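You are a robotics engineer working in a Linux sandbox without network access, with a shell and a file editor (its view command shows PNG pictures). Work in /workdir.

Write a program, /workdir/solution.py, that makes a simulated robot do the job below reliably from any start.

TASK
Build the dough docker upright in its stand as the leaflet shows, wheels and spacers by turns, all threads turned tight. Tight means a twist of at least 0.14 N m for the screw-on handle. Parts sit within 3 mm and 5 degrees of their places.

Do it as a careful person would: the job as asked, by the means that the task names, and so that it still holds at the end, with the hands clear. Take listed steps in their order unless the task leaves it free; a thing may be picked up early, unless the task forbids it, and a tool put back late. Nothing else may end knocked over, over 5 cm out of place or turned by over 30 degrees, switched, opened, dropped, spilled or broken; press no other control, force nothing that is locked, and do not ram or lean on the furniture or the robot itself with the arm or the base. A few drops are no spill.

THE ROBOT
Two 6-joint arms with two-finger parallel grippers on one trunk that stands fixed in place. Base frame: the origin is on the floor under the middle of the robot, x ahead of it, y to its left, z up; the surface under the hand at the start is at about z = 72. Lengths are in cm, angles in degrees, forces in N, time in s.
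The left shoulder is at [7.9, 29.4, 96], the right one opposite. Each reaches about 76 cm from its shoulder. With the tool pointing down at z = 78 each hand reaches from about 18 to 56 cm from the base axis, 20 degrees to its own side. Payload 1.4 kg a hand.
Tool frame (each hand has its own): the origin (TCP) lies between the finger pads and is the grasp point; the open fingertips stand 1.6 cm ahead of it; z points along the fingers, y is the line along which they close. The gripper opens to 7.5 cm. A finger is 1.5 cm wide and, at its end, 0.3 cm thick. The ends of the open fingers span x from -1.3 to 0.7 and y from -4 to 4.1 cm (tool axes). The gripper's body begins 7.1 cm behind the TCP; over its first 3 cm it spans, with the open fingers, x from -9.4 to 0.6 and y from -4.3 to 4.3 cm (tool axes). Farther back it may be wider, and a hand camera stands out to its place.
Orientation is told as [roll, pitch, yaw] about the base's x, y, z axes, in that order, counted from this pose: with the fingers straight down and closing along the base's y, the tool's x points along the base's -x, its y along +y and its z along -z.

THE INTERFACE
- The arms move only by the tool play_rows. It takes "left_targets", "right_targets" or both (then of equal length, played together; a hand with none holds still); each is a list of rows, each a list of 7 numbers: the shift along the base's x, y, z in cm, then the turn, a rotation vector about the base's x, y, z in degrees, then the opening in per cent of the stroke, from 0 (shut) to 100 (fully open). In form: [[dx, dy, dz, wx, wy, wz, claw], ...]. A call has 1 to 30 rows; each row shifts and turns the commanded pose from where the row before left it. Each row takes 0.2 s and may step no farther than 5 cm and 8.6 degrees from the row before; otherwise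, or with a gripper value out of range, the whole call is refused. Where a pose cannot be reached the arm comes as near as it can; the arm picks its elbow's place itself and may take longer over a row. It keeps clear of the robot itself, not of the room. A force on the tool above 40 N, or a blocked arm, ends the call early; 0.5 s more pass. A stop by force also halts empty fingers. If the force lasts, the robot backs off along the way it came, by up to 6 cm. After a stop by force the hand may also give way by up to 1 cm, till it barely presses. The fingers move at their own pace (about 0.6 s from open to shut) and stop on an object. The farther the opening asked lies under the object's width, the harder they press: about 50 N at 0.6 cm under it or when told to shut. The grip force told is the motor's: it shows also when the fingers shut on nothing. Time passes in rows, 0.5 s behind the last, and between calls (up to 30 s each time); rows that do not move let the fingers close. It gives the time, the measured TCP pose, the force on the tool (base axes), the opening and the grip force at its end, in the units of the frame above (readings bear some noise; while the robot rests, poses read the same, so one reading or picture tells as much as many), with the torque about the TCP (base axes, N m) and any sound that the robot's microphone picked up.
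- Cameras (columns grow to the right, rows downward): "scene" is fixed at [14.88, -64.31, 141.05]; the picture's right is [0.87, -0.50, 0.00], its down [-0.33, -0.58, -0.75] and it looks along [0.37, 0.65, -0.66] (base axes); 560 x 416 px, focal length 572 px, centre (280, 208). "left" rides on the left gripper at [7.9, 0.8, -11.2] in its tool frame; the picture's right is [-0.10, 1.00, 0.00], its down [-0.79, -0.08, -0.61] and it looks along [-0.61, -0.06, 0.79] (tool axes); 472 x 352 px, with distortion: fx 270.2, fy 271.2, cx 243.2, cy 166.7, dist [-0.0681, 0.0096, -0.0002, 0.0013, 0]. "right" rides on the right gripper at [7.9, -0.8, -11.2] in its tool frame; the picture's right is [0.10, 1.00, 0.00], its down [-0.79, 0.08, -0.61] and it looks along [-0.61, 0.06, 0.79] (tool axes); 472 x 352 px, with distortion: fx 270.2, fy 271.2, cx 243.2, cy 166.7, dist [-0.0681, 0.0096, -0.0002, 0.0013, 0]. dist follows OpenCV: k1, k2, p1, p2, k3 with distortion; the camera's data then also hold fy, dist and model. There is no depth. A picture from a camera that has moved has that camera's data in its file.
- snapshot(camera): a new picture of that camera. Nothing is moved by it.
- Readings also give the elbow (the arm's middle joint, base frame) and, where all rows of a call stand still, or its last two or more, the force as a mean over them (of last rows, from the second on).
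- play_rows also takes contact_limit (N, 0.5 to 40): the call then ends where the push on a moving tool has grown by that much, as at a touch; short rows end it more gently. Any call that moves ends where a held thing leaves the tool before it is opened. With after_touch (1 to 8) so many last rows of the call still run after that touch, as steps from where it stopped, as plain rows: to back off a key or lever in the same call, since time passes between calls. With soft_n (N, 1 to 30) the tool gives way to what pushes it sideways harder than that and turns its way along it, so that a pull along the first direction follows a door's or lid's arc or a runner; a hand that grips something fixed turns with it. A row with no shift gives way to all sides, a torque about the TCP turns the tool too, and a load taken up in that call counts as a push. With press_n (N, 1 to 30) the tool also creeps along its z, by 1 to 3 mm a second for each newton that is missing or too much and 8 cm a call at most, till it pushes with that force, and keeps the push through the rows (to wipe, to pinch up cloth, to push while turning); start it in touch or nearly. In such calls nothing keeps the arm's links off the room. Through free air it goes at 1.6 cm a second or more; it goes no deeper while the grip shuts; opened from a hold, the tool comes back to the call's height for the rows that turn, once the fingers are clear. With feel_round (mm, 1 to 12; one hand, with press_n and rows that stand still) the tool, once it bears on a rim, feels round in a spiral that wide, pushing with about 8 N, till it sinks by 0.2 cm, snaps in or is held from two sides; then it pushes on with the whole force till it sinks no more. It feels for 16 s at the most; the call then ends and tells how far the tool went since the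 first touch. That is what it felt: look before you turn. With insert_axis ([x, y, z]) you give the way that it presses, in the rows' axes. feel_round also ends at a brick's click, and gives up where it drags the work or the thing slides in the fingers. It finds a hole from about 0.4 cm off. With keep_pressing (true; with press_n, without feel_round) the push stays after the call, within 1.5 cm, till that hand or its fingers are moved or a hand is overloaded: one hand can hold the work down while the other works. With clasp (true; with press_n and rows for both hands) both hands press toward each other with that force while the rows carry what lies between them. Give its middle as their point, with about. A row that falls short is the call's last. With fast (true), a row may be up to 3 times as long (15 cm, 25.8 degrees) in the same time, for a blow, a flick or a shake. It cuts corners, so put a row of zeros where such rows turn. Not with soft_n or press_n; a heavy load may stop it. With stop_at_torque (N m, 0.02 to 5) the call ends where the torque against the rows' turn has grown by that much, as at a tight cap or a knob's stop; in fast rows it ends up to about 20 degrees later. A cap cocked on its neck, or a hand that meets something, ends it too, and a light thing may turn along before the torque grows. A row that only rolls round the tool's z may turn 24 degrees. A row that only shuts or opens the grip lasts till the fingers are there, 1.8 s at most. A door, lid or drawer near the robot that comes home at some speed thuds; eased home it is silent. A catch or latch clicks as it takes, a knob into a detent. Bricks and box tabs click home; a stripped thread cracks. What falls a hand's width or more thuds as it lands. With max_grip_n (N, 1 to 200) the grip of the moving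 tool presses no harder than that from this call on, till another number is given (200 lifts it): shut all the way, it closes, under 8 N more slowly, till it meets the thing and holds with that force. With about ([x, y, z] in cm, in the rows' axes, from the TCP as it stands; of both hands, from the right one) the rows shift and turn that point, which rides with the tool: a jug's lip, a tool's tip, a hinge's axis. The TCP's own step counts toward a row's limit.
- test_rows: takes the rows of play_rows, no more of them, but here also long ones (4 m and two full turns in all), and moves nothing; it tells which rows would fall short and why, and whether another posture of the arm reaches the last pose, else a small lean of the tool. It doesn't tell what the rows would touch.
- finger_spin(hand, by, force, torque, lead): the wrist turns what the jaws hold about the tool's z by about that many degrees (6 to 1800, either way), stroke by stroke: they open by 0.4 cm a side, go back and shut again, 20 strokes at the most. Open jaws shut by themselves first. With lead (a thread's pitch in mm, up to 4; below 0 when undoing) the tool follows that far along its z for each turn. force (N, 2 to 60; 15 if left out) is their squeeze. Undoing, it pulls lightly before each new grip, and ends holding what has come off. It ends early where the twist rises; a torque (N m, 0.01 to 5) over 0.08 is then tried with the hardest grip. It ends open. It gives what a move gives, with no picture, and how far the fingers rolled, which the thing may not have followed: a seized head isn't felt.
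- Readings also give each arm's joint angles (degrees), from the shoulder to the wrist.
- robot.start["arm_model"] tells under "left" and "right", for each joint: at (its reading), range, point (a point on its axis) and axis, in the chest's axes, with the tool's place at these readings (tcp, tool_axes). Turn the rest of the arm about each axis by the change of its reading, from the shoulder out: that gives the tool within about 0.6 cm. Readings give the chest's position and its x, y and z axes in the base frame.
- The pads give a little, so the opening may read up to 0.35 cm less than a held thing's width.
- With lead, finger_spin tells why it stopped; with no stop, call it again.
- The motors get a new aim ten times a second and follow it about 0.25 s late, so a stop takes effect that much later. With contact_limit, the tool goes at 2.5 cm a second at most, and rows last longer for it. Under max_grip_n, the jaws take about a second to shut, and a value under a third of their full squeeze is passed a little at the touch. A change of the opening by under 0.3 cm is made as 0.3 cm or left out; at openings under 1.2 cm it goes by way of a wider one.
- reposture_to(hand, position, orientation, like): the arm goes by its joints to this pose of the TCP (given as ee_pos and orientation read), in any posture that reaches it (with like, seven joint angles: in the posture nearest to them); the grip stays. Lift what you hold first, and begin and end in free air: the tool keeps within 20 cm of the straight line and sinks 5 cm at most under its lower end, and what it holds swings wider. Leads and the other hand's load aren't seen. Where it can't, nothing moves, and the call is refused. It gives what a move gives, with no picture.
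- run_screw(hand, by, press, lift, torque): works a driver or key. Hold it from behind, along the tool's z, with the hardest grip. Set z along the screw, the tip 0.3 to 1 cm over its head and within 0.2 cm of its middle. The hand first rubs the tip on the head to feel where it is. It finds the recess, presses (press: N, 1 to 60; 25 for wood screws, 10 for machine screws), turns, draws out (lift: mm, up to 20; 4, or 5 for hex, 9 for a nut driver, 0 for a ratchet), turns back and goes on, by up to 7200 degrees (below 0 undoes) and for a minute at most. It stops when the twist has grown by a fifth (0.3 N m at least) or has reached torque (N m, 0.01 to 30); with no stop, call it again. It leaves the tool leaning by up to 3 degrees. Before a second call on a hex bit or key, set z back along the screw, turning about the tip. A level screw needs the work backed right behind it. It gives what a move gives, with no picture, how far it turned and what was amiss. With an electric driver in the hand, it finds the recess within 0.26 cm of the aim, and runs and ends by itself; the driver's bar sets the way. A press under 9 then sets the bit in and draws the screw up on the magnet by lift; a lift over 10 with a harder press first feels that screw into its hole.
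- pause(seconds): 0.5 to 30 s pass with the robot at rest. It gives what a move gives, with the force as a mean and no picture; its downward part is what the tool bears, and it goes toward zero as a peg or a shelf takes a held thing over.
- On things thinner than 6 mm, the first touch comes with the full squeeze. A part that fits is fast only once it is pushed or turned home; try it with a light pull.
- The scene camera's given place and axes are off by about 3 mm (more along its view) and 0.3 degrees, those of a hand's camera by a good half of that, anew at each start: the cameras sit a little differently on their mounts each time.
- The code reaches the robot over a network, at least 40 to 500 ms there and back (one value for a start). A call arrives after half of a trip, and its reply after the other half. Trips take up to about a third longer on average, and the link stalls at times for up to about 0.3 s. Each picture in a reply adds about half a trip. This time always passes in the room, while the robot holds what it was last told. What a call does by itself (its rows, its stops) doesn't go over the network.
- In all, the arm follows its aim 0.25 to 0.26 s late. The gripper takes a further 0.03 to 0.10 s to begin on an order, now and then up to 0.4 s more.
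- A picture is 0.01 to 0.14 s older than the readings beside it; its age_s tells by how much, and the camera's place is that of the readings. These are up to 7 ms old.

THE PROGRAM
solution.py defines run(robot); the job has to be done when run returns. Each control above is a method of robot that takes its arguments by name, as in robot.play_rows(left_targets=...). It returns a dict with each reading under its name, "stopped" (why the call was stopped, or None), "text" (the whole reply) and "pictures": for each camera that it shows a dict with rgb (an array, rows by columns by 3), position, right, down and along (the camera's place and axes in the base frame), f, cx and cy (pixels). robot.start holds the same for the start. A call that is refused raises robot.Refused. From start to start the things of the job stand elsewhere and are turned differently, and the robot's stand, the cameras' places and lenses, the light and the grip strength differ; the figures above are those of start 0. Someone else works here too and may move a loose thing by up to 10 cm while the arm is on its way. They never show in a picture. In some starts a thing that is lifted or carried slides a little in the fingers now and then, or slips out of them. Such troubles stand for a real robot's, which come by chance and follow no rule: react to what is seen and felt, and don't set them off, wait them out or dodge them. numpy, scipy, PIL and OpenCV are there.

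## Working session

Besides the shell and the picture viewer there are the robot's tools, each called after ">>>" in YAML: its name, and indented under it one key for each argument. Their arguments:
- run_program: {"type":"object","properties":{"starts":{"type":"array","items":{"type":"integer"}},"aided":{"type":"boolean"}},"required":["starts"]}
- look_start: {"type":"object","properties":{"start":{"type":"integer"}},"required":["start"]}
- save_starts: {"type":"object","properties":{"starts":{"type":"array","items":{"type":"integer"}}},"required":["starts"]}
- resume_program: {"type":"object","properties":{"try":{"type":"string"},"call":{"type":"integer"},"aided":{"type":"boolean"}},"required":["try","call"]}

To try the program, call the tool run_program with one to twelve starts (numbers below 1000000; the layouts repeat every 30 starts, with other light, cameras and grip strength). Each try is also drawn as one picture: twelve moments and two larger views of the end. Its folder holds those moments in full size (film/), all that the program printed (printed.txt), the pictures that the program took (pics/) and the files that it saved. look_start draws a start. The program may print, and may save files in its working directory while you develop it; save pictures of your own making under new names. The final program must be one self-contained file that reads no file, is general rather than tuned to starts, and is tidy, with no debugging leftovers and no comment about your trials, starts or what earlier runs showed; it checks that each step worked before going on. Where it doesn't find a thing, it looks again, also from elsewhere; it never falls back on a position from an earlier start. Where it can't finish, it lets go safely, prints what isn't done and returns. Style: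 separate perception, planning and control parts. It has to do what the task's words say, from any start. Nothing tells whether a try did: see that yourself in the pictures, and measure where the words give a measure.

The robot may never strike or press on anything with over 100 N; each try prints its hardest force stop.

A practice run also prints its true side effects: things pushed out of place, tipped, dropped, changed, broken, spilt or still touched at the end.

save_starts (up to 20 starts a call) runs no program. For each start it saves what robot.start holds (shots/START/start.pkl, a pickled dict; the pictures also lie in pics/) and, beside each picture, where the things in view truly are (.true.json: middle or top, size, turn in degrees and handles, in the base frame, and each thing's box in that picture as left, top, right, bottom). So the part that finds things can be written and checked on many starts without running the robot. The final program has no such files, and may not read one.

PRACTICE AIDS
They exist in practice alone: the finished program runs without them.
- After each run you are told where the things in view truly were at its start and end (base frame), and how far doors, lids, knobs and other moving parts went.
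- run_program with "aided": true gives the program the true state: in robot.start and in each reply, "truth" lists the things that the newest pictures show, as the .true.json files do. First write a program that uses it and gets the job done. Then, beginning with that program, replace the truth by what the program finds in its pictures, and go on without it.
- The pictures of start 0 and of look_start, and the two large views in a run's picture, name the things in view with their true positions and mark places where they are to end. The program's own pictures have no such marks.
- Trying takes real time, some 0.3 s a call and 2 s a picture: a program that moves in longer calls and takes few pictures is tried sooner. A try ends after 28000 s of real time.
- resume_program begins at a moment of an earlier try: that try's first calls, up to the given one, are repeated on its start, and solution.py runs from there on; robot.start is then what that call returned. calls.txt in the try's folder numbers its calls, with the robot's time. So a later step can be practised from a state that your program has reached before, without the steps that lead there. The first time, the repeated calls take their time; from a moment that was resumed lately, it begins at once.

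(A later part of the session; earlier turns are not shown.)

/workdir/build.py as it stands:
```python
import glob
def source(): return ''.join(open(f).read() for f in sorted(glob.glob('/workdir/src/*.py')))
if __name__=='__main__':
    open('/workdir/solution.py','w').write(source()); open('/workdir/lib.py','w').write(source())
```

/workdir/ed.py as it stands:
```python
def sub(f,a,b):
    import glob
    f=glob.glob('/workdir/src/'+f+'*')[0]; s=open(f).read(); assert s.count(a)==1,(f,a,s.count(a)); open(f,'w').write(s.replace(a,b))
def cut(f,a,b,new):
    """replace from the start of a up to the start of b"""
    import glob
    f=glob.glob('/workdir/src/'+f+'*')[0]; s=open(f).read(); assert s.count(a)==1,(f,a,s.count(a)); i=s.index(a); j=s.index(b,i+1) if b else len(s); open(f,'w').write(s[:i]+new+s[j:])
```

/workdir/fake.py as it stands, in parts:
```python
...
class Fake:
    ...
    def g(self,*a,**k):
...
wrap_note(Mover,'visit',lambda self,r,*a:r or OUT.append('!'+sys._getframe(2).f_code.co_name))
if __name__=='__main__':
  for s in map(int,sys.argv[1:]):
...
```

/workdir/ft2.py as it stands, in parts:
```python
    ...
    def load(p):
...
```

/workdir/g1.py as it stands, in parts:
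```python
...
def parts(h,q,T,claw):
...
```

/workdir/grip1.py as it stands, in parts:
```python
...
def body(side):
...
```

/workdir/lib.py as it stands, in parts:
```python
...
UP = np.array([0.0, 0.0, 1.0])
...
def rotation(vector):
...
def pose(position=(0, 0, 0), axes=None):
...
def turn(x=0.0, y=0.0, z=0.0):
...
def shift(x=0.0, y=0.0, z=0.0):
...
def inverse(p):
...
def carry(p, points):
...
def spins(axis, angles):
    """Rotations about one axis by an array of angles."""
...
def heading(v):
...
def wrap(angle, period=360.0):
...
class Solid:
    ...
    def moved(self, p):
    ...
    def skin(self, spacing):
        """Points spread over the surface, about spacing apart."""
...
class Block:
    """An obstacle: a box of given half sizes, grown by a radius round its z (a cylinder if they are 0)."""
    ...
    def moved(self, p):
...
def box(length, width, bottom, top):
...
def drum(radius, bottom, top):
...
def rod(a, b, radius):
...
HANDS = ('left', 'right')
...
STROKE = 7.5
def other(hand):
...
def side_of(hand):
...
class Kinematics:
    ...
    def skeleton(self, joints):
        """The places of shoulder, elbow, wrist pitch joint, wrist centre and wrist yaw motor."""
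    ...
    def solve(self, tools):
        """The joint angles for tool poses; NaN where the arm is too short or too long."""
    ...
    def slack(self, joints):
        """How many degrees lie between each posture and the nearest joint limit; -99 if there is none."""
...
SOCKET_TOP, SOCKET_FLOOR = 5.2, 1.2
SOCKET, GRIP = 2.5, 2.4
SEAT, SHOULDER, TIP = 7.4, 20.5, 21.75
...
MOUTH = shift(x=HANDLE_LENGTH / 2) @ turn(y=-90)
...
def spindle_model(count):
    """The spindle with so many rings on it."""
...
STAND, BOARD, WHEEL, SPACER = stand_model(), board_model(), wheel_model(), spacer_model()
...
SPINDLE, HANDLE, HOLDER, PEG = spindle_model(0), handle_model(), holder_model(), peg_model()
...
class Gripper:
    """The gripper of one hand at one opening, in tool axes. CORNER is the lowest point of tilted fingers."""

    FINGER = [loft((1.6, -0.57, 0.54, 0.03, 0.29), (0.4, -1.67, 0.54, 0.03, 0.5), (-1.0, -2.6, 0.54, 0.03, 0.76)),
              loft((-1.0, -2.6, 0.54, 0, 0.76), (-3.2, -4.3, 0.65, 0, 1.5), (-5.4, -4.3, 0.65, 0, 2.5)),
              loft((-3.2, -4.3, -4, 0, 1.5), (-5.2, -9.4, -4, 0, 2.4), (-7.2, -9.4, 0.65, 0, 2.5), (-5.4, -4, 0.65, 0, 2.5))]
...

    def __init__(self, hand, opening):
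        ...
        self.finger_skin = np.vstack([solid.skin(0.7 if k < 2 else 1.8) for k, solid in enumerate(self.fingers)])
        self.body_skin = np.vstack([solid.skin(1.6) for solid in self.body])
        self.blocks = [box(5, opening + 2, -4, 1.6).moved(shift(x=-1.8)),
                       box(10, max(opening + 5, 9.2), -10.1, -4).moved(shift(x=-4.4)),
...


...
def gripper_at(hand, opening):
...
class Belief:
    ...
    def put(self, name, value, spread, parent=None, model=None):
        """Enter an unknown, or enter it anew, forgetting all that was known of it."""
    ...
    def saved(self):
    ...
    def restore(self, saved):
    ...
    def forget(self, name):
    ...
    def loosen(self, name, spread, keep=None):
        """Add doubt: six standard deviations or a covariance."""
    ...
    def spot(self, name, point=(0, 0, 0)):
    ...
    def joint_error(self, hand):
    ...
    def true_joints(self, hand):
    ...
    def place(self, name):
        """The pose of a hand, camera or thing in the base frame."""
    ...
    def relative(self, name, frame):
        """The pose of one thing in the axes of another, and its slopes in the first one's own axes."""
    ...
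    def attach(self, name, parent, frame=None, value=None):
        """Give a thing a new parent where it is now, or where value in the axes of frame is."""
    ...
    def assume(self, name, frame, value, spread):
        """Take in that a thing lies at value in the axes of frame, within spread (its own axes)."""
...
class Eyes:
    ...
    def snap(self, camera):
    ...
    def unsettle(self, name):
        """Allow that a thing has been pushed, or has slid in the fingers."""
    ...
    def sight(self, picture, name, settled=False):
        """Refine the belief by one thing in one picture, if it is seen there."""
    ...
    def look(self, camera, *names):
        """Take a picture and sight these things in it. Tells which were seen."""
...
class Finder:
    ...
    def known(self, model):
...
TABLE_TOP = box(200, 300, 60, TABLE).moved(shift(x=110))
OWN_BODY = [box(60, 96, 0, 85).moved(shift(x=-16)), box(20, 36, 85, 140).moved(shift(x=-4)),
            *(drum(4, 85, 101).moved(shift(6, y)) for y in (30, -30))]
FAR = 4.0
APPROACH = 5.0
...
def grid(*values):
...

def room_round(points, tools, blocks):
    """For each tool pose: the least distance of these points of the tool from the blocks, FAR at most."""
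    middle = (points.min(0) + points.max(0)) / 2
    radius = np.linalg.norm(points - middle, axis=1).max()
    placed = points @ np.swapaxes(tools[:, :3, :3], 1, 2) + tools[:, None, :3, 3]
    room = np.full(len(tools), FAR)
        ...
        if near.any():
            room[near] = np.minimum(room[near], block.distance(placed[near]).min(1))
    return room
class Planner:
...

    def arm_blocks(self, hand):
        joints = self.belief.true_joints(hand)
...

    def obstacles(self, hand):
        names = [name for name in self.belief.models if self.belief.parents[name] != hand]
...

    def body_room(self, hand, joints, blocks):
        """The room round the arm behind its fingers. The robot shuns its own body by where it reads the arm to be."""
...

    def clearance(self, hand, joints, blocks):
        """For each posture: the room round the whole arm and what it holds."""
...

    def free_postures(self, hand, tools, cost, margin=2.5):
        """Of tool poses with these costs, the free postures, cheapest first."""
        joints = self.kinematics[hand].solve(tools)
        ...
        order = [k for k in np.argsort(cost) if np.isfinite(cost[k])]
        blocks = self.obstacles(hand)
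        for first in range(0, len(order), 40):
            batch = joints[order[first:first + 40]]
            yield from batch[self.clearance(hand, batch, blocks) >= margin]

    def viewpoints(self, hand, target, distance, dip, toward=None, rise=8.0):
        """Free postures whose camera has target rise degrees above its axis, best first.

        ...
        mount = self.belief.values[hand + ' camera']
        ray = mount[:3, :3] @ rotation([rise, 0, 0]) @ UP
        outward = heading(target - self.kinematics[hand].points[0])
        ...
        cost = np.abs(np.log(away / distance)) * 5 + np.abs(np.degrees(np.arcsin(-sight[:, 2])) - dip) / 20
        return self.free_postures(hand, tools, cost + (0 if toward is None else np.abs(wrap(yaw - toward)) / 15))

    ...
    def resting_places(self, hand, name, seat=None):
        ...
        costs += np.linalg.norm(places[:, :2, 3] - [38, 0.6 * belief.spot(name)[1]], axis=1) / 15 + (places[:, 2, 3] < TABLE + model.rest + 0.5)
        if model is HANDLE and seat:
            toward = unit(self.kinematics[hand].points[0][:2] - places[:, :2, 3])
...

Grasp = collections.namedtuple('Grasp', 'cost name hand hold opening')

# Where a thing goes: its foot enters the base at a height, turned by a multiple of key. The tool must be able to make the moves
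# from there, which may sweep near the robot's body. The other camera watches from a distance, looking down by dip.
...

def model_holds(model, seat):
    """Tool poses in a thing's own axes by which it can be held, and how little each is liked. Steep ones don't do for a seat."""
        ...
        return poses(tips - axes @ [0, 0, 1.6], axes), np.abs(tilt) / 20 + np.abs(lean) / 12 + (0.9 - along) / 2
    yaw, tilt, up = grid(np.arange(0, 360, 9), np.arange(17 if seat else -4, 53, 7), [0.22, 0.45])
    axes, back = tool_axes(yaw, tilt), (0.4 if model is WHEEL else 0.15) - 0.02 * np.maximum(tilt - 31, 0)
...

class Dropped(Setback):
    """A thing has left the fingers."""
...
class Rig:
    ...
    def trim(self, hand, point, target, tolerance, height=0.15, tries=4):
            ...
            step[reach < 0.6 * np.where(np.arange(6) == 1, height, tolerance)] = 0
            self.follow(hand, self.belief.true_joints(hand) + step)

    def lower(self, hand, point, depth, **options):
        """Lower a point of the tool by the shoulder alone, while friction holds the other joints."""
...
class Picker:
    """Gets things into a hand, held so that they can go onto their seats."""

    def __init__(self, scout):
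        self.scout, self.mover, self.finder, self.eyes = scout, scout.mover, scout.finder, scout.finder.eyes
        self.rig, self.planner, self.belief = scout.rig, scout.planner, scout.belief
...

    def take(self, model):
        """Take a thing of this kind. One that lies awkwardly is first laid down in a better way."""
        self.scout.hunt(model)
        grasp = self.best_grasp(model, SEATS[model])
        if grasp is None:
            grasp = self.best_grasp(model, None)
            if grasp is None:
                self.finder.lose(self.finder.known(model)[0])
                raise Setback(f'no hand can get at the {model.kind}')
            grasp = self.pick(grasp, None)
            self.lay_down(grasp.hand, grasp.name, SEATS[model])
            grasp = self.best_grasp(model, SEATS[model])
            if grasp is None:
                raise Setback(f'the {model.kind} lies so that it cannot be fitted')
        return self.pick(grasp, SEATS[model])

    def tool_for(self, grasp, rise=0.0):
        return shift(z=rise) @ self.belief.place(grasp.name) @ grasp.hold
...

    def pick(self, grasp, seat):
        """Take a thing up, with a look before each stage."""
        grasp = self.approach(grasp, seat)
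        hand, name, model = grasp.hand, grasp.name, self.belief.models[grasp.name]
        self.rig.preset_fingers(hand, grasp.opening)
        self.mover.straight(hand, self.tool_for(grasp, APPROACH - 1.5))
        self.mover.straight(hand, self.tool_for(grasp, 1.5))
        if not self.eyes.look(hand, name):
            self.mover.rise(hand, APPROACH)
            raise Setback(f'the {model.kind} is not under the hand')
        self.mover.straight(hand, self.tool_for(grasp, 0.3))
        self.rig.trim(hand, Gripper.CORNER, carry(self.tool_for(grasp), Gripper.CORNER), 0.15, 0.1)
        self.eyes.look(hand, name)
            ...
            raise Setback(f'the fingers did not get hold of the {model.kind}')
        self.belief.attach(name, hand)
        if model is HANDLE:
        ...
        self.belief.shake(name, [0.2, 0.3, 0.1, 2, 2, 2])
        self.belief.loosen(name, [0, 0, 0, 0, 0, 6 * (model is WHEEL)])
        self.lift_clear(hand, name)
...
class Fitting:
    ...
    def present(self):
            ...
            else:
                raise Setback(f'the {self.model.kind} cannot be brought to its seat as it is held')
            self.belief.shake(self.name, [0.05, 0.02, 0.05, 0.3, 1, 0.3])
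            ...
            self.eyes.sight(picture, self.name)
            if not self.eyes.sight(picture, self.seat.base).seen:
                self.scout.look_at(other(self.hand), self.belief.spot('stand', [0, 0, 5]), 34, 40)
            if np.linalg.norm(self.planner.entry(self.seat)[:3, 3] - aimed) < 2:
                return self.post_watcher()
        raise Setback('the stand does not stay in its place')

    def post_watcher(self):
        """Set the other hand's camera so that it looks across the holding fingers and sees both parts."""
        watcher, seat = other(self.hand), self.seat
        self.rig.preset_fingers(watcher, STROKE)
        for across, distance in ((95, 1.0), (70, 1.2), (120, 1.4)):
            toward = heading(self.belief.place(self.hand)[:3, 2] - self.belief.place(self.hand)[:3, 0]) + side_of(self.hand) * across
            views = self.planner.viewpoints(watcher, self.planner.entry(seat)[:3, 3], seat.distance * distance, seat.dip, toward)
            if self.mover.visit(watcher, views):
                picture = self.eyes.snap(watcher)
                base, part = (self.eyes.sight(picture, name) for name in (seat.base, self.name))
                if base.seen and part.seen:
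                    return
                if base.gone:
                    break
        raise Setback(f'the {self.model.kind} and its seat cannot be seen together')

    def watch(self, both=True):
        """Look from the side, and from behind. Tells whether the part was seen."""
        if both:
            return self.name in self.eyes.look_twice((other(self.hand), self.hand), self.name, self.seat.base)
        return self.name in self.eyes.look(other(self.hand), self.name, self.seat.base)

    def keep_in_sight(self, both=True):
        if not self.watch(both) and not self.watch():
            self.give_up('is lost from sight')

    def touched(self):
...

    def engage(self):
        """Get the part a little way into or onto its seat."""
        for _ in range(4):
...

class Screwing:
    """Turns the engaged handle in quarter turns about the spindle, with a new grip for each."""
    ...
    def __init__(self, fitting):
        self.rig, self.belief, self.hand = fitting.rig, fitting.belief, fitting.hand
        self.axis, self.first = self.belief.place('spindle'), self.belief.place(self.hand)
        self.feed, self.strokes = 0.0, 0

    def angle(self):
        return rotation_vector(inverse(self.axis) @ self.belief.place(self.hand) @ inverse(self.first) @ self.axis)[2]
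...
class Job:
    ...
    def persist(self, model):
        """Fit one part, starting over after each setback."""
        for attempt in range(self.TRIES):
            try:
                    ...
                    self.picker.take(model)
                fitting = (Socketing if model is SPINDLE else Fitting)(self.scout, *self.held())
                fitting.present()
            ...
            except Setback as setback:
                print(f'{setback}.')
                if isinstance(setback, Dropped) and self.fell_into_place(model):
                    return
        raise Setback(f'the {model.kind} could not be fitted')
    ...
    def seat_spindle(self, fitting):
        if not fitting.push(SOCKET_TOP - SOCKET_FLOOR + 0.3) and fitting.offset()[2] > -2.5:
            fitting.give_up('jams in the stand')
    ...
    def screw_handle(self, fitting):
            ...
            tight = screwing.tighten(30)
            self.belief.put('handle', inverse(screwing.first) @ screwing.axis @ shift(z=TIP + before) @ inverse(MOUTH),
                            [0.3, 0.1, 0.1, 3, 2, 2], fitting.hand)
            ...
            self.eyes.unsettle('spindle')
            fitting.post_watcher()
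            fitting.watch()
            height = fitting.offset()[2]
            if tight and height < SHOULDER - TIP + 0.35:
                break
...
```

```bash
cd /workdir && grep -n "SAY\|PICK\|NOVISIT\|LAY" runs/025_start80/log.txt | cut -c1-150 | head -40; grep "SAY\|PICK hand\|NOVISIT\|LAY" runs/025_start87/log.txt | cut -c1-150 | head; python3 - <<'E'
import pickle
s=pickle.load(open('shots/0/start.pkl','rb')); print(s['arm_model']['left']['range'])
E
```

```text
109:  30   72.0 PICK spindle right cost 0.54 [ 45.01 -39.81  73.01] slope 0 tilt 25 
188:  72  123.8 PICK wheel 2 left cost 0.19 [49.41 21.53 73.9 ] slope 0 tilt 31 
362: 181  225.7 PICK spacer 1 right cost 0.05 [ 58.94 -37.67  73.5 ] slope 0 tilt 31 
437: 228  280.1 PICK wheel 1 left cost 0.55 [38.78 28.61 73.94] slope 0 tilt 31 
531: 286  352.1 PICK spacer 0 right cost 0.10 [ 37.86 -21.44  73.49] slope 0 tilt 31 
606: 330  406.6 PICK wheel 0 left cost 0.64 [49.65 10.28 73.74] slope 26 tilt 31 
626: 342  422.4 SAY the wheel cannot be brought to its seat as it is held.
628: 342  422.4 SAY the wheel cannot be brought to its seat as it is held.
629: 342  422.4 LAY_DOWN left wheel 0
653: 349  432.3 PICK wheel 0 left cost 0.07 [44.68 15.12 73.89] slope 0 tilt 31 
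719: 384  479.8 PICK spacer 2 right cost 0.23 [ 50.8  -40.25  73.49] slope 0 tilt 31 
731: 389  491.2 SAY the spacer is not where it was.
733: 389  491.2 PICK spacer 3 right cost 0.82 [ 32.6  -32.75  73.53] slope 0 tilt 31 
801: 427  536.4 SAY no hand can get at the wheel.
803: 427  536.4 PICK wheel 4 left cost 0.46 [37.59  9.35 73.52] slope 19 tilt 31 
866: 466  591.9 PICK spacer 0 right cost 0.90 [ 46.48 -34.55  73.49] slope 0 tilt 31 
977: 524  673.5 PICK wheel 0 left cost 2.10 [62.93 30.43 73.69] slope 20 tilt 45 
1032: 558  720.9 PICK handle right cost 2.24 [ 53.24 -32.92  74.21] slope 0 tilt 0 
1299: 774 1126.6 SAY END t 1126.6 cpu 103
 495  675.5 PICK handle right cost 6.84 [ 34.06 -32.32  74.24] slope 1 tilt 26 
 509  694.4 SAY the handle cannot be brought to its seat as it is held.
 509  694.4 SAY the handle cannot be brought to its seat as it is held.
 509  694.4 LAY_DOWN right handle
 516  707.6 PICK handle right cost 2.29 [ 29.88 -29.93  74.27] slope 0 tilt 14 
 654 1054.4 SAY END t 1054.4 cpu 80
[[-148.0, 173.0], [-88.0, 118.0], [0.0, 0.0], [2.0, 175.0], [-88.0, 88.0], [2.0, 178.0], [-118.0, 118.0]]
```

```bash
cd /workdir && cat > e1.py <<'E'
from ed import *
# ---- guard model
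cut('h_','OWN_BODY = [','FAR = 4.0','''OWN_BODY = [box(60, 85.5, 81.75, 85.5).moved(shift(x=-14.25)), box(60, 85.5, 0, 82).moved(shift(x=-20)),
            box(20, 30, 85, 140).moved(shift(x=-8.25)), *(drum(5.25, 85, 99.75).moved(shift(6, y)) for y in (30, -30))]
''')
sub('h_','''def room_round(points, tools, blocks):
    """For each tool pose: the least distance of these points of the tool from the blocks, FAR at most."""
    middle = (points.min(0) + points.max(0)) / 2
    radius = np.linalg.norm(points - middle, axis=1).max()
''','''def room_round(points, tools, blocks, margins=0.0):
    """For each tool pose: the least distance of these points of the tool from the blocks, less their margins; FAR at most."""
    middle = (points.min(0) + points.max(0)) / 2
    radius = (np.linalg.norm(points - middle, axis=1) + margins).max()
''')
sub('h_','block.distance(placed[near]).min(1))','(block.distance(placed[near]) - margins).min(1))')
cut('h_','    def arm_blocks(self, hand):','    def obstacles','''    def arm_blocks(self, hand, joints=None):
        joints = self.belief.true_joints(hand) if joints is None else joints
        tool, marks = self.kinematics[hand].forward(joints), self.kinematics[hand].skeleton(joints)
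        blocks = [block.moved(tool) for block in gripper_at(hand, self.openings[hand]).blocks]
        blocks += [rod(a, b, 4.0) for a, b in zip(marks, marks[1:])]
        return [Block(block.place, block.half + [0, 0, 1.5], block.radius + 1.5) for block in blocks]

''')
cut('h_','    def body_room(','    def clearance','''    def link_room(self, hand, joints, blocks):
        """The room round the forearm and the wrist."""
        marks = self.kinematics[hand].skeleton(joints)
        forearm = marks[:, 1:2] + (marks[:, 2:3] - marks[:, 1:2]) * np.linspace(0, 1, 7)[:, None]
        links = np.concatenate([forearm, marks[:, 3:]], axis=1)
        return np.min([block.distance(links).min(1) for block in [TABLE_TOP, *blocks]], axis=0) - 4.0

    def body_room(self, hand, joints, blocks):
        """The room round the arm behind its fingers. The robot also shuns its own body, by where it reads the arm to be."""
        forward, model, read = self.kinematics[hand].forward, gripper_at(hand, STROKE), joints - self.belief.joint_error(hand)
        real = np.minimum(self.link_room(hand, joints, blocks), room_round(model.body_skin, forward(joints), [*blocks, *OWN_BODY]))
        shunned = np.minimum(self.link_room(hand, read, OWN_BODY) - 0.3, room_round(model.body_skin, forward(read), OWN_BODY, model.margins))
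        return np.minimum(real, 1.5 * shunned)

''')
sub('h_','''    def free_postures(self, hand, tools, cost, margin=2.5):
        """Of tool poses with these costs, the free postures, cheapest first."""''','''    def free_postures(self, hand, tools, cost, avoid=()):
        """Of tool poses with these costs, the free postures, cheapest first."""''')
sub('h_','''        blocks = self.obstacles(hand)
        for first''','''        blocks = [*self.obstacles(hand), *avoid]
        for first''')
sub('h_','blocks) >= margin]','blocks) >= 2.5]')
sub('h_','''    def viewpoints(self, hand, target, distance, dip, toward=None, rise=8.0):
        """Free postures whose camera has target rise degrees above its axis, best first.''','''    def viewpoints(self, hand, target, distance, dip, toward=None, avoid=()):
        """Free postures whose camera has target a little above its axis, best first.''')
sub('h_','rotation([rise, 0, 0])','rotation([8, 0, 0])')
sub('h_','np.abs(wrap(yaw - toward)) / 15))','np.abs(wrap(yaw - toward)) / 15), avoid)')
sub('e_','''        self.body_skin = np.vstack([solid.skin(1.6) for solid in self.body])
''','''        skins = [solid.skin(1.6) for solid in self.body]
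        self.body_skin, self.margins = np.vstack(skins), np.repeat([2.0, 1.0, 1.0, 0.0], [len(skin) for skin in skins])
''')
sub('e_','''CORNER is the lowest point of tilted fingers."""''','''CORNER is the lowest point of tilted fingers.

    margins: how far the robot keeps each point of body_skin from its own body.
    """''')
# ---- relay holds
cut('h_','    yaw, tilt, up = grid(np.arange(0, 360, 9)',None,'''    yaw, tilt, up = grid(np.arange(0, 360, 9), np.arange(17 if seat else -25, 53, 7), [0.22, 0.45])
    axes, back = tool_axes(yaw, tilt), (0.4 if model is WHEEL else 0.15) - 0.02 * np.maximum(tilt - 31, 0)
    tips = np.where(tilt[:, None] < -5, Gripper.CORNER * [-1, 1, 1], Gripper.CORNER)
    corners = spins(UP, yaw)[:, :, 0] * -(back * (tilt > -5))[:, None] + (up - model.height / 2)[:, None] * UP
    liking = np.maximum((31 - tilt) / 12, (tilt - 31) / 7) if seat else np.maximum((10 - tilt) / 25, (tilt - 24) / 7)
    return poses(corners - np.einsum('nij,nj->ni', axes, tips), axes), np.maximum(liking, 0) + (up - 0.22) * 5
''')
cut('l_','    def take(self, model):','    def tool_for','''    def take(self, model):
        """Take a thing of this kind. One that lies awkwardly is first laid down in a better way."""
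        self.scout.hunt(model)
        grasp = self.best_grasp(model, SEATS[model])
        if model is not SPINDLE and (grasp is None or grasp.cost > self.DETOUR):
            detour = self.best_grasp(model, None)
            if detour and (grasp is None or detour.cost + self.DETOUR < grasp.cost):
                detour = self.pick(detour, None)
                self.lay_down(detour.hand, detour.name, SEATS[model])
                self.scout.hunt(model)
                grasp = self.best_grasp(model, SEATS[model])
        if grasp is None:
            self.finder.lose(self.finder.known(model)[0])
            raise Setback(f'no hand can get at the {model.kind}')
        return self.pick(grasp, SEATS[model])

''')
sub('l_','''    """Gets things into a hand, held so that they can go onto their seats."""
''','''    """Gets things into a hand, held so that they can go onto their seats."""

    DETOUR = 3.5
''')
cut('l_','''        self.rig.preset_fingers(hand, grasp.opening)
        self.mover.straight(hand, self.tool_for(grasp, APPROACH - 1.5))''','''        self.belief.attach(name, hand)''','''        self.rig.preset_fingers(hand, grasp.opening)
        if not self.close_in(grasp):
            self.planner.failed_grasps.append(self.tool_for(grasp))
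            self.rig.set_fingers(hand, grasp.opening)
            self.mover.straight(hand, self.tool_for(grasp, APPROACH))
            self.eyes.unsettle(name)
            raise Setback(f'the fingers did not get hold of the {model.kind}')
''')
sub('l_','''    def pick(self, grasp, seat):
        """Take a thing up, with a look before each stage."""''','''    def close_in(self, grasp):
        """Go down to a thing, with a look before each stage, and grip it. Tells whether that worked."""
        hand, name = grasp.hand, grasp.name
        if not all(self.mover.straight(hand, self.tool_for(grasp, rise)) for rise in (APPROACH - 1.5, 1.5)):
            return False
        if not self.eyes.look(hand, name) or not self.mover.straight(hand, self.tool_for(grasp, 0.3)):
            return False
        self.rig.trim(hand, Gripper.CORNER, carry(self.tool_for(grasp), Gripper.CORNER), 0.15, 0.1)
        self.eyes.look(hand, name)
        off = np.linalg.norm(self.tool_for(grasp)[:3, 3] - self.belief.spot(hand))
        return off < 0.6 and self.rig.grip(hand, self.belief.models[name].width)

    def pick(self, grasp, seat):''')
sub('l_','self.belief.loosen(name, [0, 0, 0, 0, 0, 6 * (model is WHEEL)])','self.belief.loosen(name, [0, 0, 0, 0, 0, {WHEEL: 6, SPINDLE: 2.3}.get(model, 0)])')
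sub('i_','''            self.follow(hand, self.belief.true_joints(hand) + step)

    def lower''','''            if not self.follow(hand, self.belief.true_joints(hand) + step):
                return False

    def lower''')
sub('i_','''class Dropped(Setback):''','''class Misheld(Setback):
    """A thing has to be taken anew."""


class Dropped(Setback):''')
# ---- fitting
sub('m_',"raise Setback(f'the {self.model.kind} cannot be brought","raise Misheld(f'the {self.model.kind} cannot be brought")
cut('m_','''            if not self.eyes.sight(picture, self.seat.base).seen:''','    def watch(','''            if not self.eyes.sight(picture, self.seat.base).seen:
                self.find_seat()
            if np.linalg.norm(self.planner.entry(self.seat)[:3, 3] - aimed) < 2:
                if self.post_watcher():
                    return
                self.find_seat()
        raise Setback(f'the {self.model.kind} and its seat cannot be seen together')

    def find_seat(self):
        self.scout.look_at(other(self.hand), self.belief.spot('stand', [0, 0, 5]), 34, 40)

    def sweep(self):
        """Poses that the holding tool will pass through."""
        return [self.tool_at(0), self.tool_at(-self.seat.depth)]

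    def post_watcher(self):
        """Set the other hand's camera so that it looks across the holding fingers. Tells whether it sees both parts."""
        watcher, seat, tool = other(self.hand), self.seat, self.belief.place(self.hand)
        self.rig.preset_fingers(watcher, STROKE)
        avoid = [block for joints in self.rig.kinematics[self.hand].solve(self.sweep()) if np.isfinite(joints).all()
                 for block in self.planner.arm_blocks(self.hand, joints)]
        for across, distance in ((95, 1.0), (70, 1.2), (120, 1.4)):
            toward = heading(tool[:3, 2] - tool[:3, 0]) + side_of(self.hand) * across
            views = self.planner.viewpoints(watcher, self.planner.entry(seat)[:3, 3], seat.distance * distance, seat.dip, toward, avoid)
            if self.mover.visit(watcher, views):
                picture = self.eyes.snap(watcher)
                base, part = (self.eyes.sight(picture, name) for name in (seat.base, self.name))
                if base.gone or base.seen and part.seen:
                    return base.seen
        return False

''')
cut('m_','''    def engage(self):
        """Later tries''','class Screwing','''    def corners(self):
        """The corners by which the foot may well be leant, the best first."""
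        costs = [self.awkwardness(corner) for corner in self.CORNERS]
        return [self.CORNERS[k] for k in np.argsort(costs) if costs[k] < min(min(costs) + 1, FAR + 3)]

    def sweep(self):
        return super().sweep() + [self.leaning(corner, 0.0, 1.0) for corner in self.corners()[:1]]

    def engage(self):
        """Later tries go by another corner, leave more to the eyes how the foot is turned, and turn it a little either way."""
        for corner, twist in zip(itertools.cycle(self.corners()), (0, 0, 3.5, -3.5, 7, -7)):
            self.enter(corner, twist)
            if self.is_caught():
                return
            self.mover.straight(self.hand, self.tool_at(2.0))
            self.touched()
            self.belief.loosen(self.name, [0, 0, 0, 0, 0, 2.5])
        self.give_up('does not go into the stand')


''')
cut('h_',"# Where a thing goes:",'def model_holds','''# Where a thing goes: its foot enters the base at a height, turned by a multiple of key, and is led to a depth. The tool must be able
# to make the moves from the entry, which may sweep near the robot's body. The other camera watches from a distance, looking down by dip.
Seat = collections.namedtuple('Seat', 'base entry foot key depth moves sweeps distance dip')
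QUARTER = 90.0
DEEPEST = 6.2
SEATS = {SPINDLE: Seat('stand', SOCKET_TOP, np.eye(4), 90, SOCKET_DEPTH, [shift(z=5), shift(z=-SOCKET_DEPTH)], False, 22, 20),
         HANDLE: Seat('spindle', TIP, MOUTH, 1, 1.0, [shift(z=2.5), turn(z=-QUARTER / 2), turn(z=-QUARTER - 5)], True, 19, 10),
         **{ring: Seat('spindle', TIP, shift(z=-ring.height / 2), 1, DEEPEST, [shift(z=2.5), shift(z=-DEEPEST - 0.6)], False, 19, 10)
            for ring in (WHEEL, SPACER)}}


''')
sub('e_','SOCKET, GRIP =','SOCKET_DEPTH = SOCKET_TOP - SOCKET_FLOOR\nSOCKET, GRIP =')
sub('n_','fitting.push(SOCKET_TOP - SOCKET_FLOOR + 0.3)','fitting.push(SOCKET_DEPTH + 0.3)')
cut('n_','''        for attempt in range(self.TRIES):''','''                fitting = (Socketing''','''        anew = False
        for attempt in range(self.TRIES):
            try:
                if self.held() and anew and model is not SPINDLE:
                    self.picker.lay_down(*self.held(), SEATS[model])
                if not self.held():
                    self.picker.take(model)
''')
sub('n_','''                print(f'{setback}.')
                if isinstance(setback, Dropped)''','''                print(f'{setback}.')
                anew = isinstance(setback, Misheld) or attempt % 2 == 1
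                if isinstance(setback, Dropped)''')
E
python3 e1.py && python3 build.py && python3 t8.py | tail -1
```

```text
[ 59.35 -27.13 152.48  -8.56 107.17   7.55] [26.27  4.36 95.73] [1.25]
```

```bash
cd /workdir && cat > e2.py <<'E'
from ed import *
cut('n_','''            self.belief.put('handle', inverse(screwing.first)''','''            fitting.post_watcher()''','''            screwing.reckon()
''')
sub('n_','SHOULDER - TIP + 0.35','SHOULDER - TIP + 0.38')
cut('m_','''        self.rig, self.belief, self.hand = fitting.rig, fitting.belief, fitting.hand
''','    def angle(self):','''        self.rig, self.belief, self.eyes, self.hand = fitting.rig, fitting.belief, fitting.eyes, fitting.hand
        self.axis, self.first = self.belief.place('spindle'), self.belief.place(self.hand)
        self.hold = inverse(self.first) @ self.axis @ self.on_axis()
        self.feed, self.strokes = 0.0, 0

    def on_axis(self):
        """The handle's pose in the spindle's axes, brought in line with the thread."""
        mouth = self.belief.relative('handle', 'spindle')[0] @ MOUTH
        return shift(z=mouth[2, 3]) @ turn(z=heading(mouth[:3, 0])) @ inverse(MOUTH)

    def reckon(self):
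        """Enter the handle anew: held about as at first, and on a spindle that may have been pushed about with its stand."""
        self.belief.put('handle', self.hold, [0.4, 0.1, 0.1, 3, 2, 2], self.hand)
        self.eyes.unsettle('stand')
        self.eyes.unsettle('spindle')
        self.belief.assume('handle', 'spindle', self.on_axis(), [99, 0.05, 0.05, 99, 0.7, 0.7])

''')
E
python3 e2.py; cat > t8.py <<'E'
exec(open('rp.py').read())
start,P=load_run('025_start68'); P={p['n']:p for p in P}
eyes,pic=eyes_at(start,P[783]); B=eyes.belief; pl=Planner(B,eyes.rig.openings); M=Mover(eyes.rig,pl)
q=B.true_joints('left'); print(q,pl.slack('left',q))
for i,b in enumerate(pl.obstacles('left')): 
    c=pl.clearance('left',q[None],[b])[0]
    if c<3: print(i,b.place[:3,3],b.half,c)
print(pl.clearance('left',q[None],[]))
eyes.rig.follow=lambda h,p,**k:print(len(p)) or True
t=time.time(); print(M.park('left',wide=True),time.time()-t)
E
python3 t8.py; (python3 fake.py 0 1 2 3 4 5 6 7 8 9 10 11 12 13 14 > f1.txt 2>&1 &  python3 fake.py 15 16 17 18 19 20 21 22 23 24 25 26 27 28 29 > f2.txt 2>&1; wait); cat f1.txt f2.txt | cut -c1-230
```

```text
[ 59.35 -27.13 152.48  -8.56 107.17   7.55] 9.910705220336354
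5 [29.59  1.15 87.13] [0.  0.  6.5] 2.3429764170234963
11 [29.97 -0.21 99.55] [2.5  2.12 4.3 ] 1.2450944670521586
12 [ 30.82  -4.98 103.74] [5.   4.6  4.55] 2.256999474305769
[4.]
36
True 1.6843805313110352
0 S10 spi:r0.8 whe:l0.1 spa:r0.1 whe:l0.1 spa:l0.6 whe:l0.1 spa:r0.6 whe:l0.5 spa:l0.9 whe:l0.9 han:r1.6 calls 313 pics 176 t 681 19s
1 S10 spi:r0.6 whe:l0.1 spa:r0.0 whe:l0.1 spa:r0.0 whe:l0.1 spa:r0.1 whe:l0.1 spa:r0.2 whe:l0.1 han:r1.4 LAY han:r1.4 calls 322 pics 182 t 685 18s
2 S18 spi:r0.5 whe:l0.1 spa:r0.0 whe:l0.1 spa:r0.1 whe:l0.1 spa:r0.8 whe:l0.5 spa:l0.8 whe:l1.0 han:r2.8 calls 324 pics 184 t 716 26s
3 S17 spi:r0.5 whe:l0.0 spa:r0.0 whe:l0.1 spa:r0.0 whe:l0.1 spa:r0.1 whe:l0.2 spa:r1.0 whe:l1.1 han:r0.1 LAY han:r2.4 calls 332 pics 188 t 724 25s
4 S10 spi:r0.2 whe:l0.0 spa:r0.5 whe:l0.0 spa:r0.1 whe:l0.1 spa:r0.9 whe:l0.1 spa:r0.9 whe:l0.1 han:r0.1 LAY han:r2.5 calls 321 pics 181 t 698 19s
5 S17 spi:r0.2 whe:l0.1 spa:r0.0 whe:l0.1 spa:r0.1 whe:l0.1 spa:r0.8 whe:l1.0 spa:l1.9 whe:l1.0 han:r2.5 calls 319 pics 183 t 694 21s
6 S10 spi:r0.6 whe:l0.0 spa:r0.0 whe:l0.0 spa:r0.1 whe:l0.1 spa:r1.1 whe:l0.6 spa:r1.1 LAY spa:r0.1 whe:l0.9 han:r0.1 LAY han:r3.6 calls 336 pics 187 t 729 26s
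7 S17 spi:r0.4 whe:l0.0 spa:r0.1 whe:l0.0 spa:r0.1 whe:l0.1 spa:l0.9 whe:l0.8 spa:r1.1 LAY spa:r0.7 whe:l0.9 han:r2.1 calls 330 pics 188 t 705 19s
8 S17 spi:r0.5 whe:l0.0 spa:r0.1 whe:l0.1 spa:r0.1 whe:l0.1 spa:r0.9 whe:l0.2 spa:r1.1 LAY spa:r0.1 whe:l1.2 han:r2.1 calls 333 pics 188 t 719 21s
9 S35 spi:r0.2 whe:l0.1 spa:r0.0 whe:l0.1 spa:r0.1 whe:l0.2 spa:r0.1 whe:l0.8 spa:l2.7 whe:l1.3 han:l0.7 LAY han:l4.2 calls 355 pics 207 t 803 27s
10 S17 spi:r0.6 whe:l0.1 spa:r0.1 whe:l0.1 spa:r0.1 whe:l0.1 spa:r1.0 whe:l1.0 spa:r2.3 whe:l1.1 han:r0.1 LAY han:r3.0 calls 333 pics 188 t 735 19s
11 S10 spi:r0.3 whe:l0.0 spa:r0.3 whe:l0.1 spa:r0.4 whe:l0.1 spa:r1.0 whe:l0.9 spa:r2.0 whe:l1.0 han:r0.2 LAY han:r2.6 calls 327 pics 181 t 745 33s
12 S17 spi:r0.5 whe:l0.0 spa:r0.1 whe:l0.1 spa:r0.1 whe:l0.1 spa:r1.0 whe:l0.9 spa:r1.0 whe:r1.3 han:r2.9 calls 320 pics 183 t 701 22s
13 S10 spi:r0.4 whe:l0.0 spa:r0.1 whe:l0.1 spa:r0.5 whe:l0.1 spa:l1.5 whe:l0.9 spa:r1.7 whe:l1.0 han:r0.1 LAY han:r3.0 calls 323 pics 181 t 709 21s
14 S35 spi:r0.6 whe:l0.1 spa:r0.1 whe:l0.1 spa:r0.1 whe:l0.2 spa:r1.4 LAY spa:r0.1 whe:l0.5 spa:r5.9 whe:l1.3 han:r3.3 calls 352 pics 206 t 784 26s
15 S17 spi:r0.5 whe:l0.1 spa:r0.0 whe:l0.1 spa:r0.1 whe:l0.2 spa:r0.8 whe:l0.2 spa:r1.2 whe:l1.4 han:r2.6 calls 317 pics 182 t 695 26s
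16 S10 spi:r0.4 whe:l0.1 spa:r0.1 whe:l0.1 spa:r0.1 whe:l0.2 spa:r1.5 whe:l0.8 spa:r1.1 LAY spa:r0.7 whe:l1.0 han:r2.5 calls 324 pics 181 t 712 25s
17 S10 spi:r0.6 whe:l0.1 spa:r0.1 whe:l0.1 spa:r0.1 whe:l0.2 spa:l0.7 whe:l0.6 spa:r1.1 LAY spa:r0.3 whe:l1.0 han:r4.1 calls 323 pics 182 t 707 26s
18 S10 spi:r0.6 whe:l0.1 spa:r0.0 whe:l0.1 spa:r0.1 whe:l0.2 spa:r0.1 whe:l1.0 spa:r1.1 whe:r1.3 han:r2.5 calls 311 pics 175 t 700 35s
19 S10 spi:r0.2 whe:l0.1 spa:r0.0 whe:l0.1 spa:r0.0 whe:l0.1 spa:r0.1 whe:l0.9 spa:r0.8 whe:l0.9 han:r1.8 calls 310 pics 176 t 671 16s
20 S10 spi:r0.5 whe:l0.1 spa:r0.1 whe:l0.1 spa:r0.1 whe:l0.2 spa:r0.3 whe:l0.3 spa:r0.8 whe:l2.1 han:r2.0 calls 312 pics 176 t 669 16s
   LIMIT left [-155.73  -34.82  111.52  178.26   93.82 -165.8 ]
21 S18 spi:r0.8 whe:l0.1 spa:r0.1 whe:l0.1 spa:r0.1 whe:l0.1 spa:r0.2 whe:l0.8 spa:r1.0 LAY spa:r0.1 whe:l0.9 han:r1.5 calls 334 pics 190 t 728 30s
22 S17 spi:r0.2 whe:l0.0 spa:r0.0 whe:l0.1 spa:r0.6 whe:l0.1 spa:r0.8 whe:l0.9 spa:r0.9 whe:l1.0 han:r2.2 calls 318 pics 182 t 689 19s
23 S10 spi:r0.3 whe:l0.1 spa:r0.1 whe:l0.1 spa:r0.3 whe:l0.1 spa:r0.4 whe:l1.0 spa:l1.3 whe:l1.0 han:r2.1 calls 313 pics 175 t 693 22s
24 S10 spi:r0.4 whe:l0.1 spa:r0.1 whe:l0.1 spa:r0.1 whe:l0.2 spa:r0.1 whe:l0.2 spa:r0.5 whe:l0.2 han:r2.7 calls 311 pics 175 t 670 18s
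25 S10 spi:r0.9 whe:l0.1 spa:r0.0 whe:l0.1 spa:r0.1 whe:l0.1 spa:r0.4 whe:l0.4 spa:r1.0 whe:l1.0 han:l3.2 calls 312 pics 176 t 684 15s
26 S10 spi:r0.2 whe:l0.0 spa:r0.0 whe:l0.1 spa:r0.0 whe:l0.1 spa:r0.7 whe:l0.1 spa:r0.8 whe:l0.9 han:r2.0 calls 310 pics 175 t 674 16s
27 S17 spi:r0.6 whe:l0.0 spa:r0.1 whe:l0.0 spa:r0.1 whe:l0.1 spa:r1.4 whe:r0.7 spa:r2.8 whe:l0.9 han:r2.9 calls 319 pics 182 t 688 19s
28 S10 spi:r0.5 whe:l0.0 spa:r0.0 whe:l0.1 spa:r0.0 whe:l0.1 spa:r0.1 whe:l0.8 spa:r1.0 LAY spa:r0.0 whe:l1.0 han:r4.3 calls 325 pics 182 t 703 19s
29 S10 spi:r0.6 whe:l0.1 spa:r0.1 whe:l0.1 spa:r0.4 whe:l0.1 spa:r0.9 whe:l0.1 spa:r1.3 whe:l0.5 han:r0.1 LAY han:r2.0 calls 324 pics 182 t 694 16s
```

```bash
cd /workdir && cat > e3.py <<'E'
from ed import *
cut('h_','    def link_room(','    def body_room','''    def link_room(self, hand, joints, blocks):
        """The room round the forearm and the wrist, which also keeps off the first joint's axis."""
        marks = self.kinematics[hand].skeleton(joints)
        forearm = marks[:, 1:2] + (marks[:, 2:3] - marks[:, 1:2]) * np.linspace(0, 1, 7)[:, None]
        links = np.concatenate([forearm, marks[:, 3:]], axis=1)
        out = np.linalg.norm(marks[:, 3, :2] - self.kinematics[hand].points[0][:2], axis=1)
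        return np.min([out, *(block.distance(links).min(1) for block in blocks)], axis=0) - 4.0

''')
E
python3 e3.py; python3 fake.py 21 | cut -c1-200; python3 - <<'E'
exec(open('fake.py').read().split("if __name__")[0])
r=Fake(0); job=r.job=Job(r); job.scout.survey(); B=job.belief; P=job.planner
# handle costs against place and heading, for three stands
for st in ([30,-11],[48,12],[32,10]):
    B.put('stand',pose([*st,72]),[.01]*6,None,STAND); B.put('spindle',shift(z=1.2),[.01]*6,'stand',spindle_model(9))
    for n in [n for n in B.models if n.startswith(('wheel','spacer'))]: B.forget(n)
    row=[]
    for a in range(0,360,30):
        B.put('handle',pose([38,-28,74.2])@turn(z=a),[.01]*6,None,HANDLE); g=P.grasps('handle',SEATS[HANDLE]); row.append('%s%.1f'%(g[0].hand[0],g[0].cost) if g else '-')
    print(st,*row)
E
```

```text
21 S18 spi:r0.8 !park whe:l0.1 spa:r0.1 whe:l0.1 spa:r0.1 whe:l0.1 spa:r0.2 whe:l0.8 spa:r1.0 LAY spa:r0.1 whe:l0.9 han:r1.5 calls 332 pics 190 t 721 34s
[30, -11] - - r7.4 - - - - - - - - -
[48, 12] - - r5.7 - - r7.4 r5.4 r3.3 r5.9 - - -
[32, 10] - - r5.9 - - - r6.5 r4.3 r6.7 - - -
```

```bash
cd /workdir && cat > t11.py <<'E'
exec(open('fake.py').read().split("if __name__")[0])
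r=Fake(0); job=r.job=Job(r); B=job.belief; P=job.planner
for model in (HANDLE,WHEEL,SPINDLE):
  holds,c0=model_holds(model,SEATS[model]); print(model.kind)
  if model is not HANDLE:
      k=np.flatnonzero(np.abs(np.array([heading(h[:3,2]) for h in holds]))<1) ; holds,c0=holds[k],c0[k]
  for x in (22,25,28,31,34,40,46,50,54,58):
    row=[]
    for y in range(-22,23,4):
        B.put('stand',pose([x,y,72]),[.01]*6,None,STAND); B.put('spindle',shift(z=1.2),[.01]*6,'stand',spindle_model(9))
        c=[(P.deliveries(h,holds,SEATS[model])[1].min(1)+c0).min() for h in HANDS]
        row.append('/'.join('%3.1f'%v if np.isfinite(v) else ' - ' for v in c))
    print(x,*row)
E
python3 t11.py; grep -h "stand" /dev/null; python3 - <<'E'
import pickle,glob
for d in sorted(glob.glob('runs/0[12]*/pics.pkl')):
    try: _,P=pickle.load(open(d,'rb'))
    except Exception: continue
    S=[(p['n'],tuple(x['centre'][:2])) for p in P if isinstance(p,dict) and p.get('truth') for x in p['truth'] if x['name'].endswith('stand')]
    for a,b in zip(S,S[1:]):
        if abs(a[1][0]-b[1][0])+abs(a[1][1]-b[1][1])>1.5: print(d,a,b)
E
```

```text
handle
22 2.6/ -  2.7/ -  2.9/ -  2.8/ -  3.0/ -  3.5/4.5 4.2/3.4  - /3.4  - /3.0  - /2.7  - /2.7  - /2.7
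25 1.8/ -  1.8/ -  1.9/ -  2.1/ -  2.5/4.2 2.4/3.1 3.2/2.5 4.2/2.0  - /2.1  - /2.2  - /1.9  - /1.7
28 1.1/ -  1.3/ -  1.8/ -  1.9/ -  1.8/3.5 2.3/2.4 2.8/2.4 3.3/2.3 4.2/1.9  - /1.8  - /1.9  - /1.9
31 1.3/ -  1.7/ -  1.6/ -  1.4/3.7 1.9/2.5 2.4/2.6 2.2/2.0 2.8/2.1 3.5/2.1 4.3/1.8  - /1.4  - /1.4
34 1.4/ -  1.2/4.2 1.1/3.6 1.6/2.7 2.1/2.4 1.8/2.3 2.3/2.2 2.6/1.5 2.6/1.6 3.6/1.8 4.2/1.3  - /1.1
40 1.0/2.5 1.2/2.6 1.6/2.5 1.4/2.2 1.3/2.1 2.0/2.0 1.8/1.5 2.1/1.8 2.4/1.5 2.4/1.1 2.5/1.1 2.8/1.3
46 1.3/2.0 1.1/2.3 1.0/1.7 1.2/2.1 1.6/1.6 1.3/1.6 1.6/1.6 1.9/1.1 1.6/1.2 2.2/1.4 1.8/1.1 2.3/1.0
50 1.0/1.8 1.0/1.8 1.1/1.7 1.4/1.6 1.1/1.7 1.2/1.1 1.8/1.5 1.3/1.3 1.7/1.0 1.7/1.1 1.8/1.3 1.9/1.1
54 2.0/1.7 1.1/1.4 1.3/1.7 1.1/1.1 1.1/1.6 1.4/1.2 1.3/1.1 1.1/1.4 1.8/1.1 1.3/1.0 1.7/1.1 1.5/ - 
58  - /1.6  - /1.1 1.1/1.6 1.0/1.1 1.1/1.2 1.3/1.4 1.1/1.1 1.2/1.1 1.4/1.3 1.1/1.0 1.6/2.1 1.2/ - 
wheel
22 0.0/0.5 0.0/0.3 0.0/0.1 0.0/0.0 0.1/0.1 0.1/0.0 0.0/0.1 0.1/0.1 0.0/0.0 0.1/0.0 0.3/0.0 0.5/0.0
25 0.0/0.3 0.0/0.0 0.0/0.0 0.1/0.1 0.0/0.0 0.0/0.1 0.1/0.0 0.0/0.0 0.1/0.1 0.0/0.0 0.0/0.0 0.3/0.1
28 1.0/0.0 0.1/0.0 0.0/0.1 0.0/0.0 0.0/0.0 0.1/0.0 0.0/0.1 0.0/0.0 0.0/0.0 0.1/0.0 0.0/0.1 0.0/1.0
31 1.1/0.0 0.0/0.1 0.0/0.0 0.0/0.0 0.1/0.1 0.0/0.0 0.0/0.0 0.1/0.1 0.0/0.0 0.0/0.0 0.1/0.0 0.0/1.1
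34 1.4/0.1 0.4/0.1 0.0/0.0 0.1/0.1 0.0/0.0 0.0/0.1 0.1/0.0 0.0/0.0 0.1/0.1 0.0/0.0 0.0/0.4 0.1/1.4
40 2.1/0.0 1.1/0.0 0.5/0.1 0.0/0.0 0.0/0.1 0.0/0.0 0.0/0.0 0.1/0.0 0.0/0.0 0.1/0.5 0.0/1.1 0.0/2.1
46 3.0/0.0 2.2/0.0 2.0/0.0 1.1/0.1 0.0/0.0 0.0/0.1 0.1/0.0 0.0/0.0 0.1/1.1 0.0/2.0 0.0/2.3 0.0/3.0
50  - /0.0 3.0/0.1 2.1/0.0 2.0/0.1 1.0/0.0 0.1/0.0 0.0/0.1 0.0/1.0 0.1/2.0 0.0/2.1 0.1/3.0 0.0/ - 
54  - /0.0  - /0.1 3.0/0.0 2.2/0.0 2.1/0.0 1.1/0.4 0.4/1.1 0.0/2.1 0.0/2.3 0.0/3.0 0.1/ -  0.0/ - 
58  - /0.0  - /0.0  - /0.0 3.0/0.8 3.1/1.1 2.0/1.4 1.4/2.0 1.1/3.1 0.7/3.0 0.0/ -  0.0/ -  0.0/ - 
spindle
22 1.1/0.4 0.5/0.5 0.4/0.6 0.4/0.5 0.4/0.5 0.4/0.5 0.5/0.4 0.5/0.4 0.5/0.4 0.6/0.4 0.5/0.5 0.4/1.1
25 1.2/0.4 0.8/0.5 0.5/0.6 0.4/0.6 0.4/0.5 0.5/0.5 0.5/0.5 0.5/0.4 0.6/0.4 0.6/0.5 0.5/0.8 0.4/1.2
28  - /0.4 0.9/0.4 0.5/0.5 0.5/0.6 0.5/0.6 0.5/0.5 0.5/0.5 0.6/0.5 0.6/0.5 0.5/0.5 0.4/0.9 0.4/ - 
31  - /0.3 1.3/0.4 0.9/0.5 0.6/0.5 0.5/0.6 0.5/0.6 0.6/0.5 0.6/0.5 0.5/0.6 0.5/0.9 0.4/1.3 0.3/ - 
34  - /0.3  - /0.4 1.0/0.5 0.7/0.5 0.7/0.6 0.6/0.6 0.6/0.6 0.6/0.7 0.5/0.7 0.5/1.0 0.4/ -  0.3/ - 
40  - /0.3  - /0.3  - /0.4 1.5/0.5 1.1/0.5 0.7/0.6 0.6/0.7 0.5/1.1 0.5/1.5 0.4/ -  0.3/ -  0.3/ - 
46  - /0.3  - /0.3  - /0.4  - /0.4 2.3/0.6 1.1/0.7 0.7/1.1 0.6/2.4 0.4/ -  0.4/ -  0.3/ -  0.3/ - 
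50  - /0.2  - /0.3  - /0.4  - /0.5  - /0.8 1.7/1.0 1.0/1.8 0.8/ -  0.5/ -  0.4/ -  0.3/ -  0.2/ - 
54  - /0.3  - /0.4  - /0.5  - /0.8  - /1.3  - / -   - / -  1.3/ -  0.8/ -  0.5/ -  0.4/ -  0.3/ - 
58  - /0.7  - /0.7  - /1.1  - /1.3  - / -   - / -   - / -   - / -  1.2/ -  1.1/ -  0.7/ -  0.7/ - 
runs/022_start35/pics.pkl (44, (36.7, 4.4)) (46, (28.5, 4.5))
runs/023_start35/pics.pkl (44, (36.7, 4.4)) (46, (31.0, 5.4))
runs/025_start68/pics.pkl (44, (37.0, 1.9)) (46, (29.3, 1.3))
```

```bash
cd /workdir && cat > e4.py <<'E'
from ed import *
cut('h_','''        if model is HANDLE and seat:''','''Grasp = collections''','''        onward = self.onward_costs(model, places, seat) if seat else 0 * costs
        blocks = [TABLE_TOP, *things]
        for k in [k for k in np.argsort(costs + onward) if np.isfinite(costs[k] + onward[k])][:80]:
            if self.body_room(hand, np.array([joints[k] for joints in stations]), blocks).min() > 1.5:
                before = belief.saved()
                belief.put(name, places[k], np.zeros(6))
                good = not seat or any(grasp.cost < onward[k] + 2 for grasp in self.grasps(name, seat)[:1])
                belief.restore(before)
                if good:
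                    yield places[k]

    def onward_costs(self, model, places, seat):
        """About how hard it would be to take a thing from each of these places to its seat."""
        holds, liking = model_holds(model, seat)
        costs = []
        for hand in HANDS:
            total = liking + self.deliveries(hand, holds, seat)[1].min(1)
            costs += [total[k] + self.strain(hand, self.kinematics[hand].solve(places @ holds[k])) for k in np.argsort(total)[:12]]
        return np.min(costs, axis=0)


''')
E
python3 e4.py; cat > t12.py <<'E'
exec(open('fake.py').read().split("if __name__")[0])
_p=Planner.path
def path(self,hand,goal,*a):
    r=_p(self,hand,goal,*a)
    if r is None:
        q=self.belief.true_joints(hand); print('NOPATH',hand,q,goal,self.belief.spot(hand),self.clearance(hand,np.array([q,goal]),self.obstacles(hand)),self.belief.spot(other(hand)))
    return r
Planner.path=path
r=Fake(21); job=r.job=Job(r); job.scout.survey(); job.persist(SPINDLE)
E
python3 t12.py
```

```text
NOPATH left [ 52.91 -27.08 150.91  32.85 109.34  37.42] [-6.92 -1.28 98.37 77.92 89.83 -1.92] [20.43 15.86 87.45] [2.89 4.  ] [33.74  9.58 96.52]
NOPATH left [ 52.91 -27.08 150.91  32.85 109.34  37.42] [ -7.78  -7.69 104.26  78.45  89.76  -2.77] [20.43 15.86 87.45] [2.89 4.  ] [33.74  9.58 96.52]
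NOPATH left [ 52.91 -27.08 150.91  32.85 109.34  37.42] [-17.08   1.02  96.08  78.02  88.96 -12.03] [20.43 15.86 87.45] [2.89 4.  ] [33.74  9.58 96.52]
NOPATH left [ 52.91 -27.08 150.91  32.85 109.34  37.42] [ -8.88 -14.09 109.38  79.73  89.66  -3.87] [20.43 15.86 87.45] [2.89 4.  ] [33.74  9.58 96.52]
NOPATH left [ 52.91 -27.08 150.91  32.85 109.34  37.42] [-19.07  -5.14 102.01  78.29  88.79 -14.02] [20.43 15.86 87.45] [2.89 4.  ] [33.74  9.58 96.52]
```

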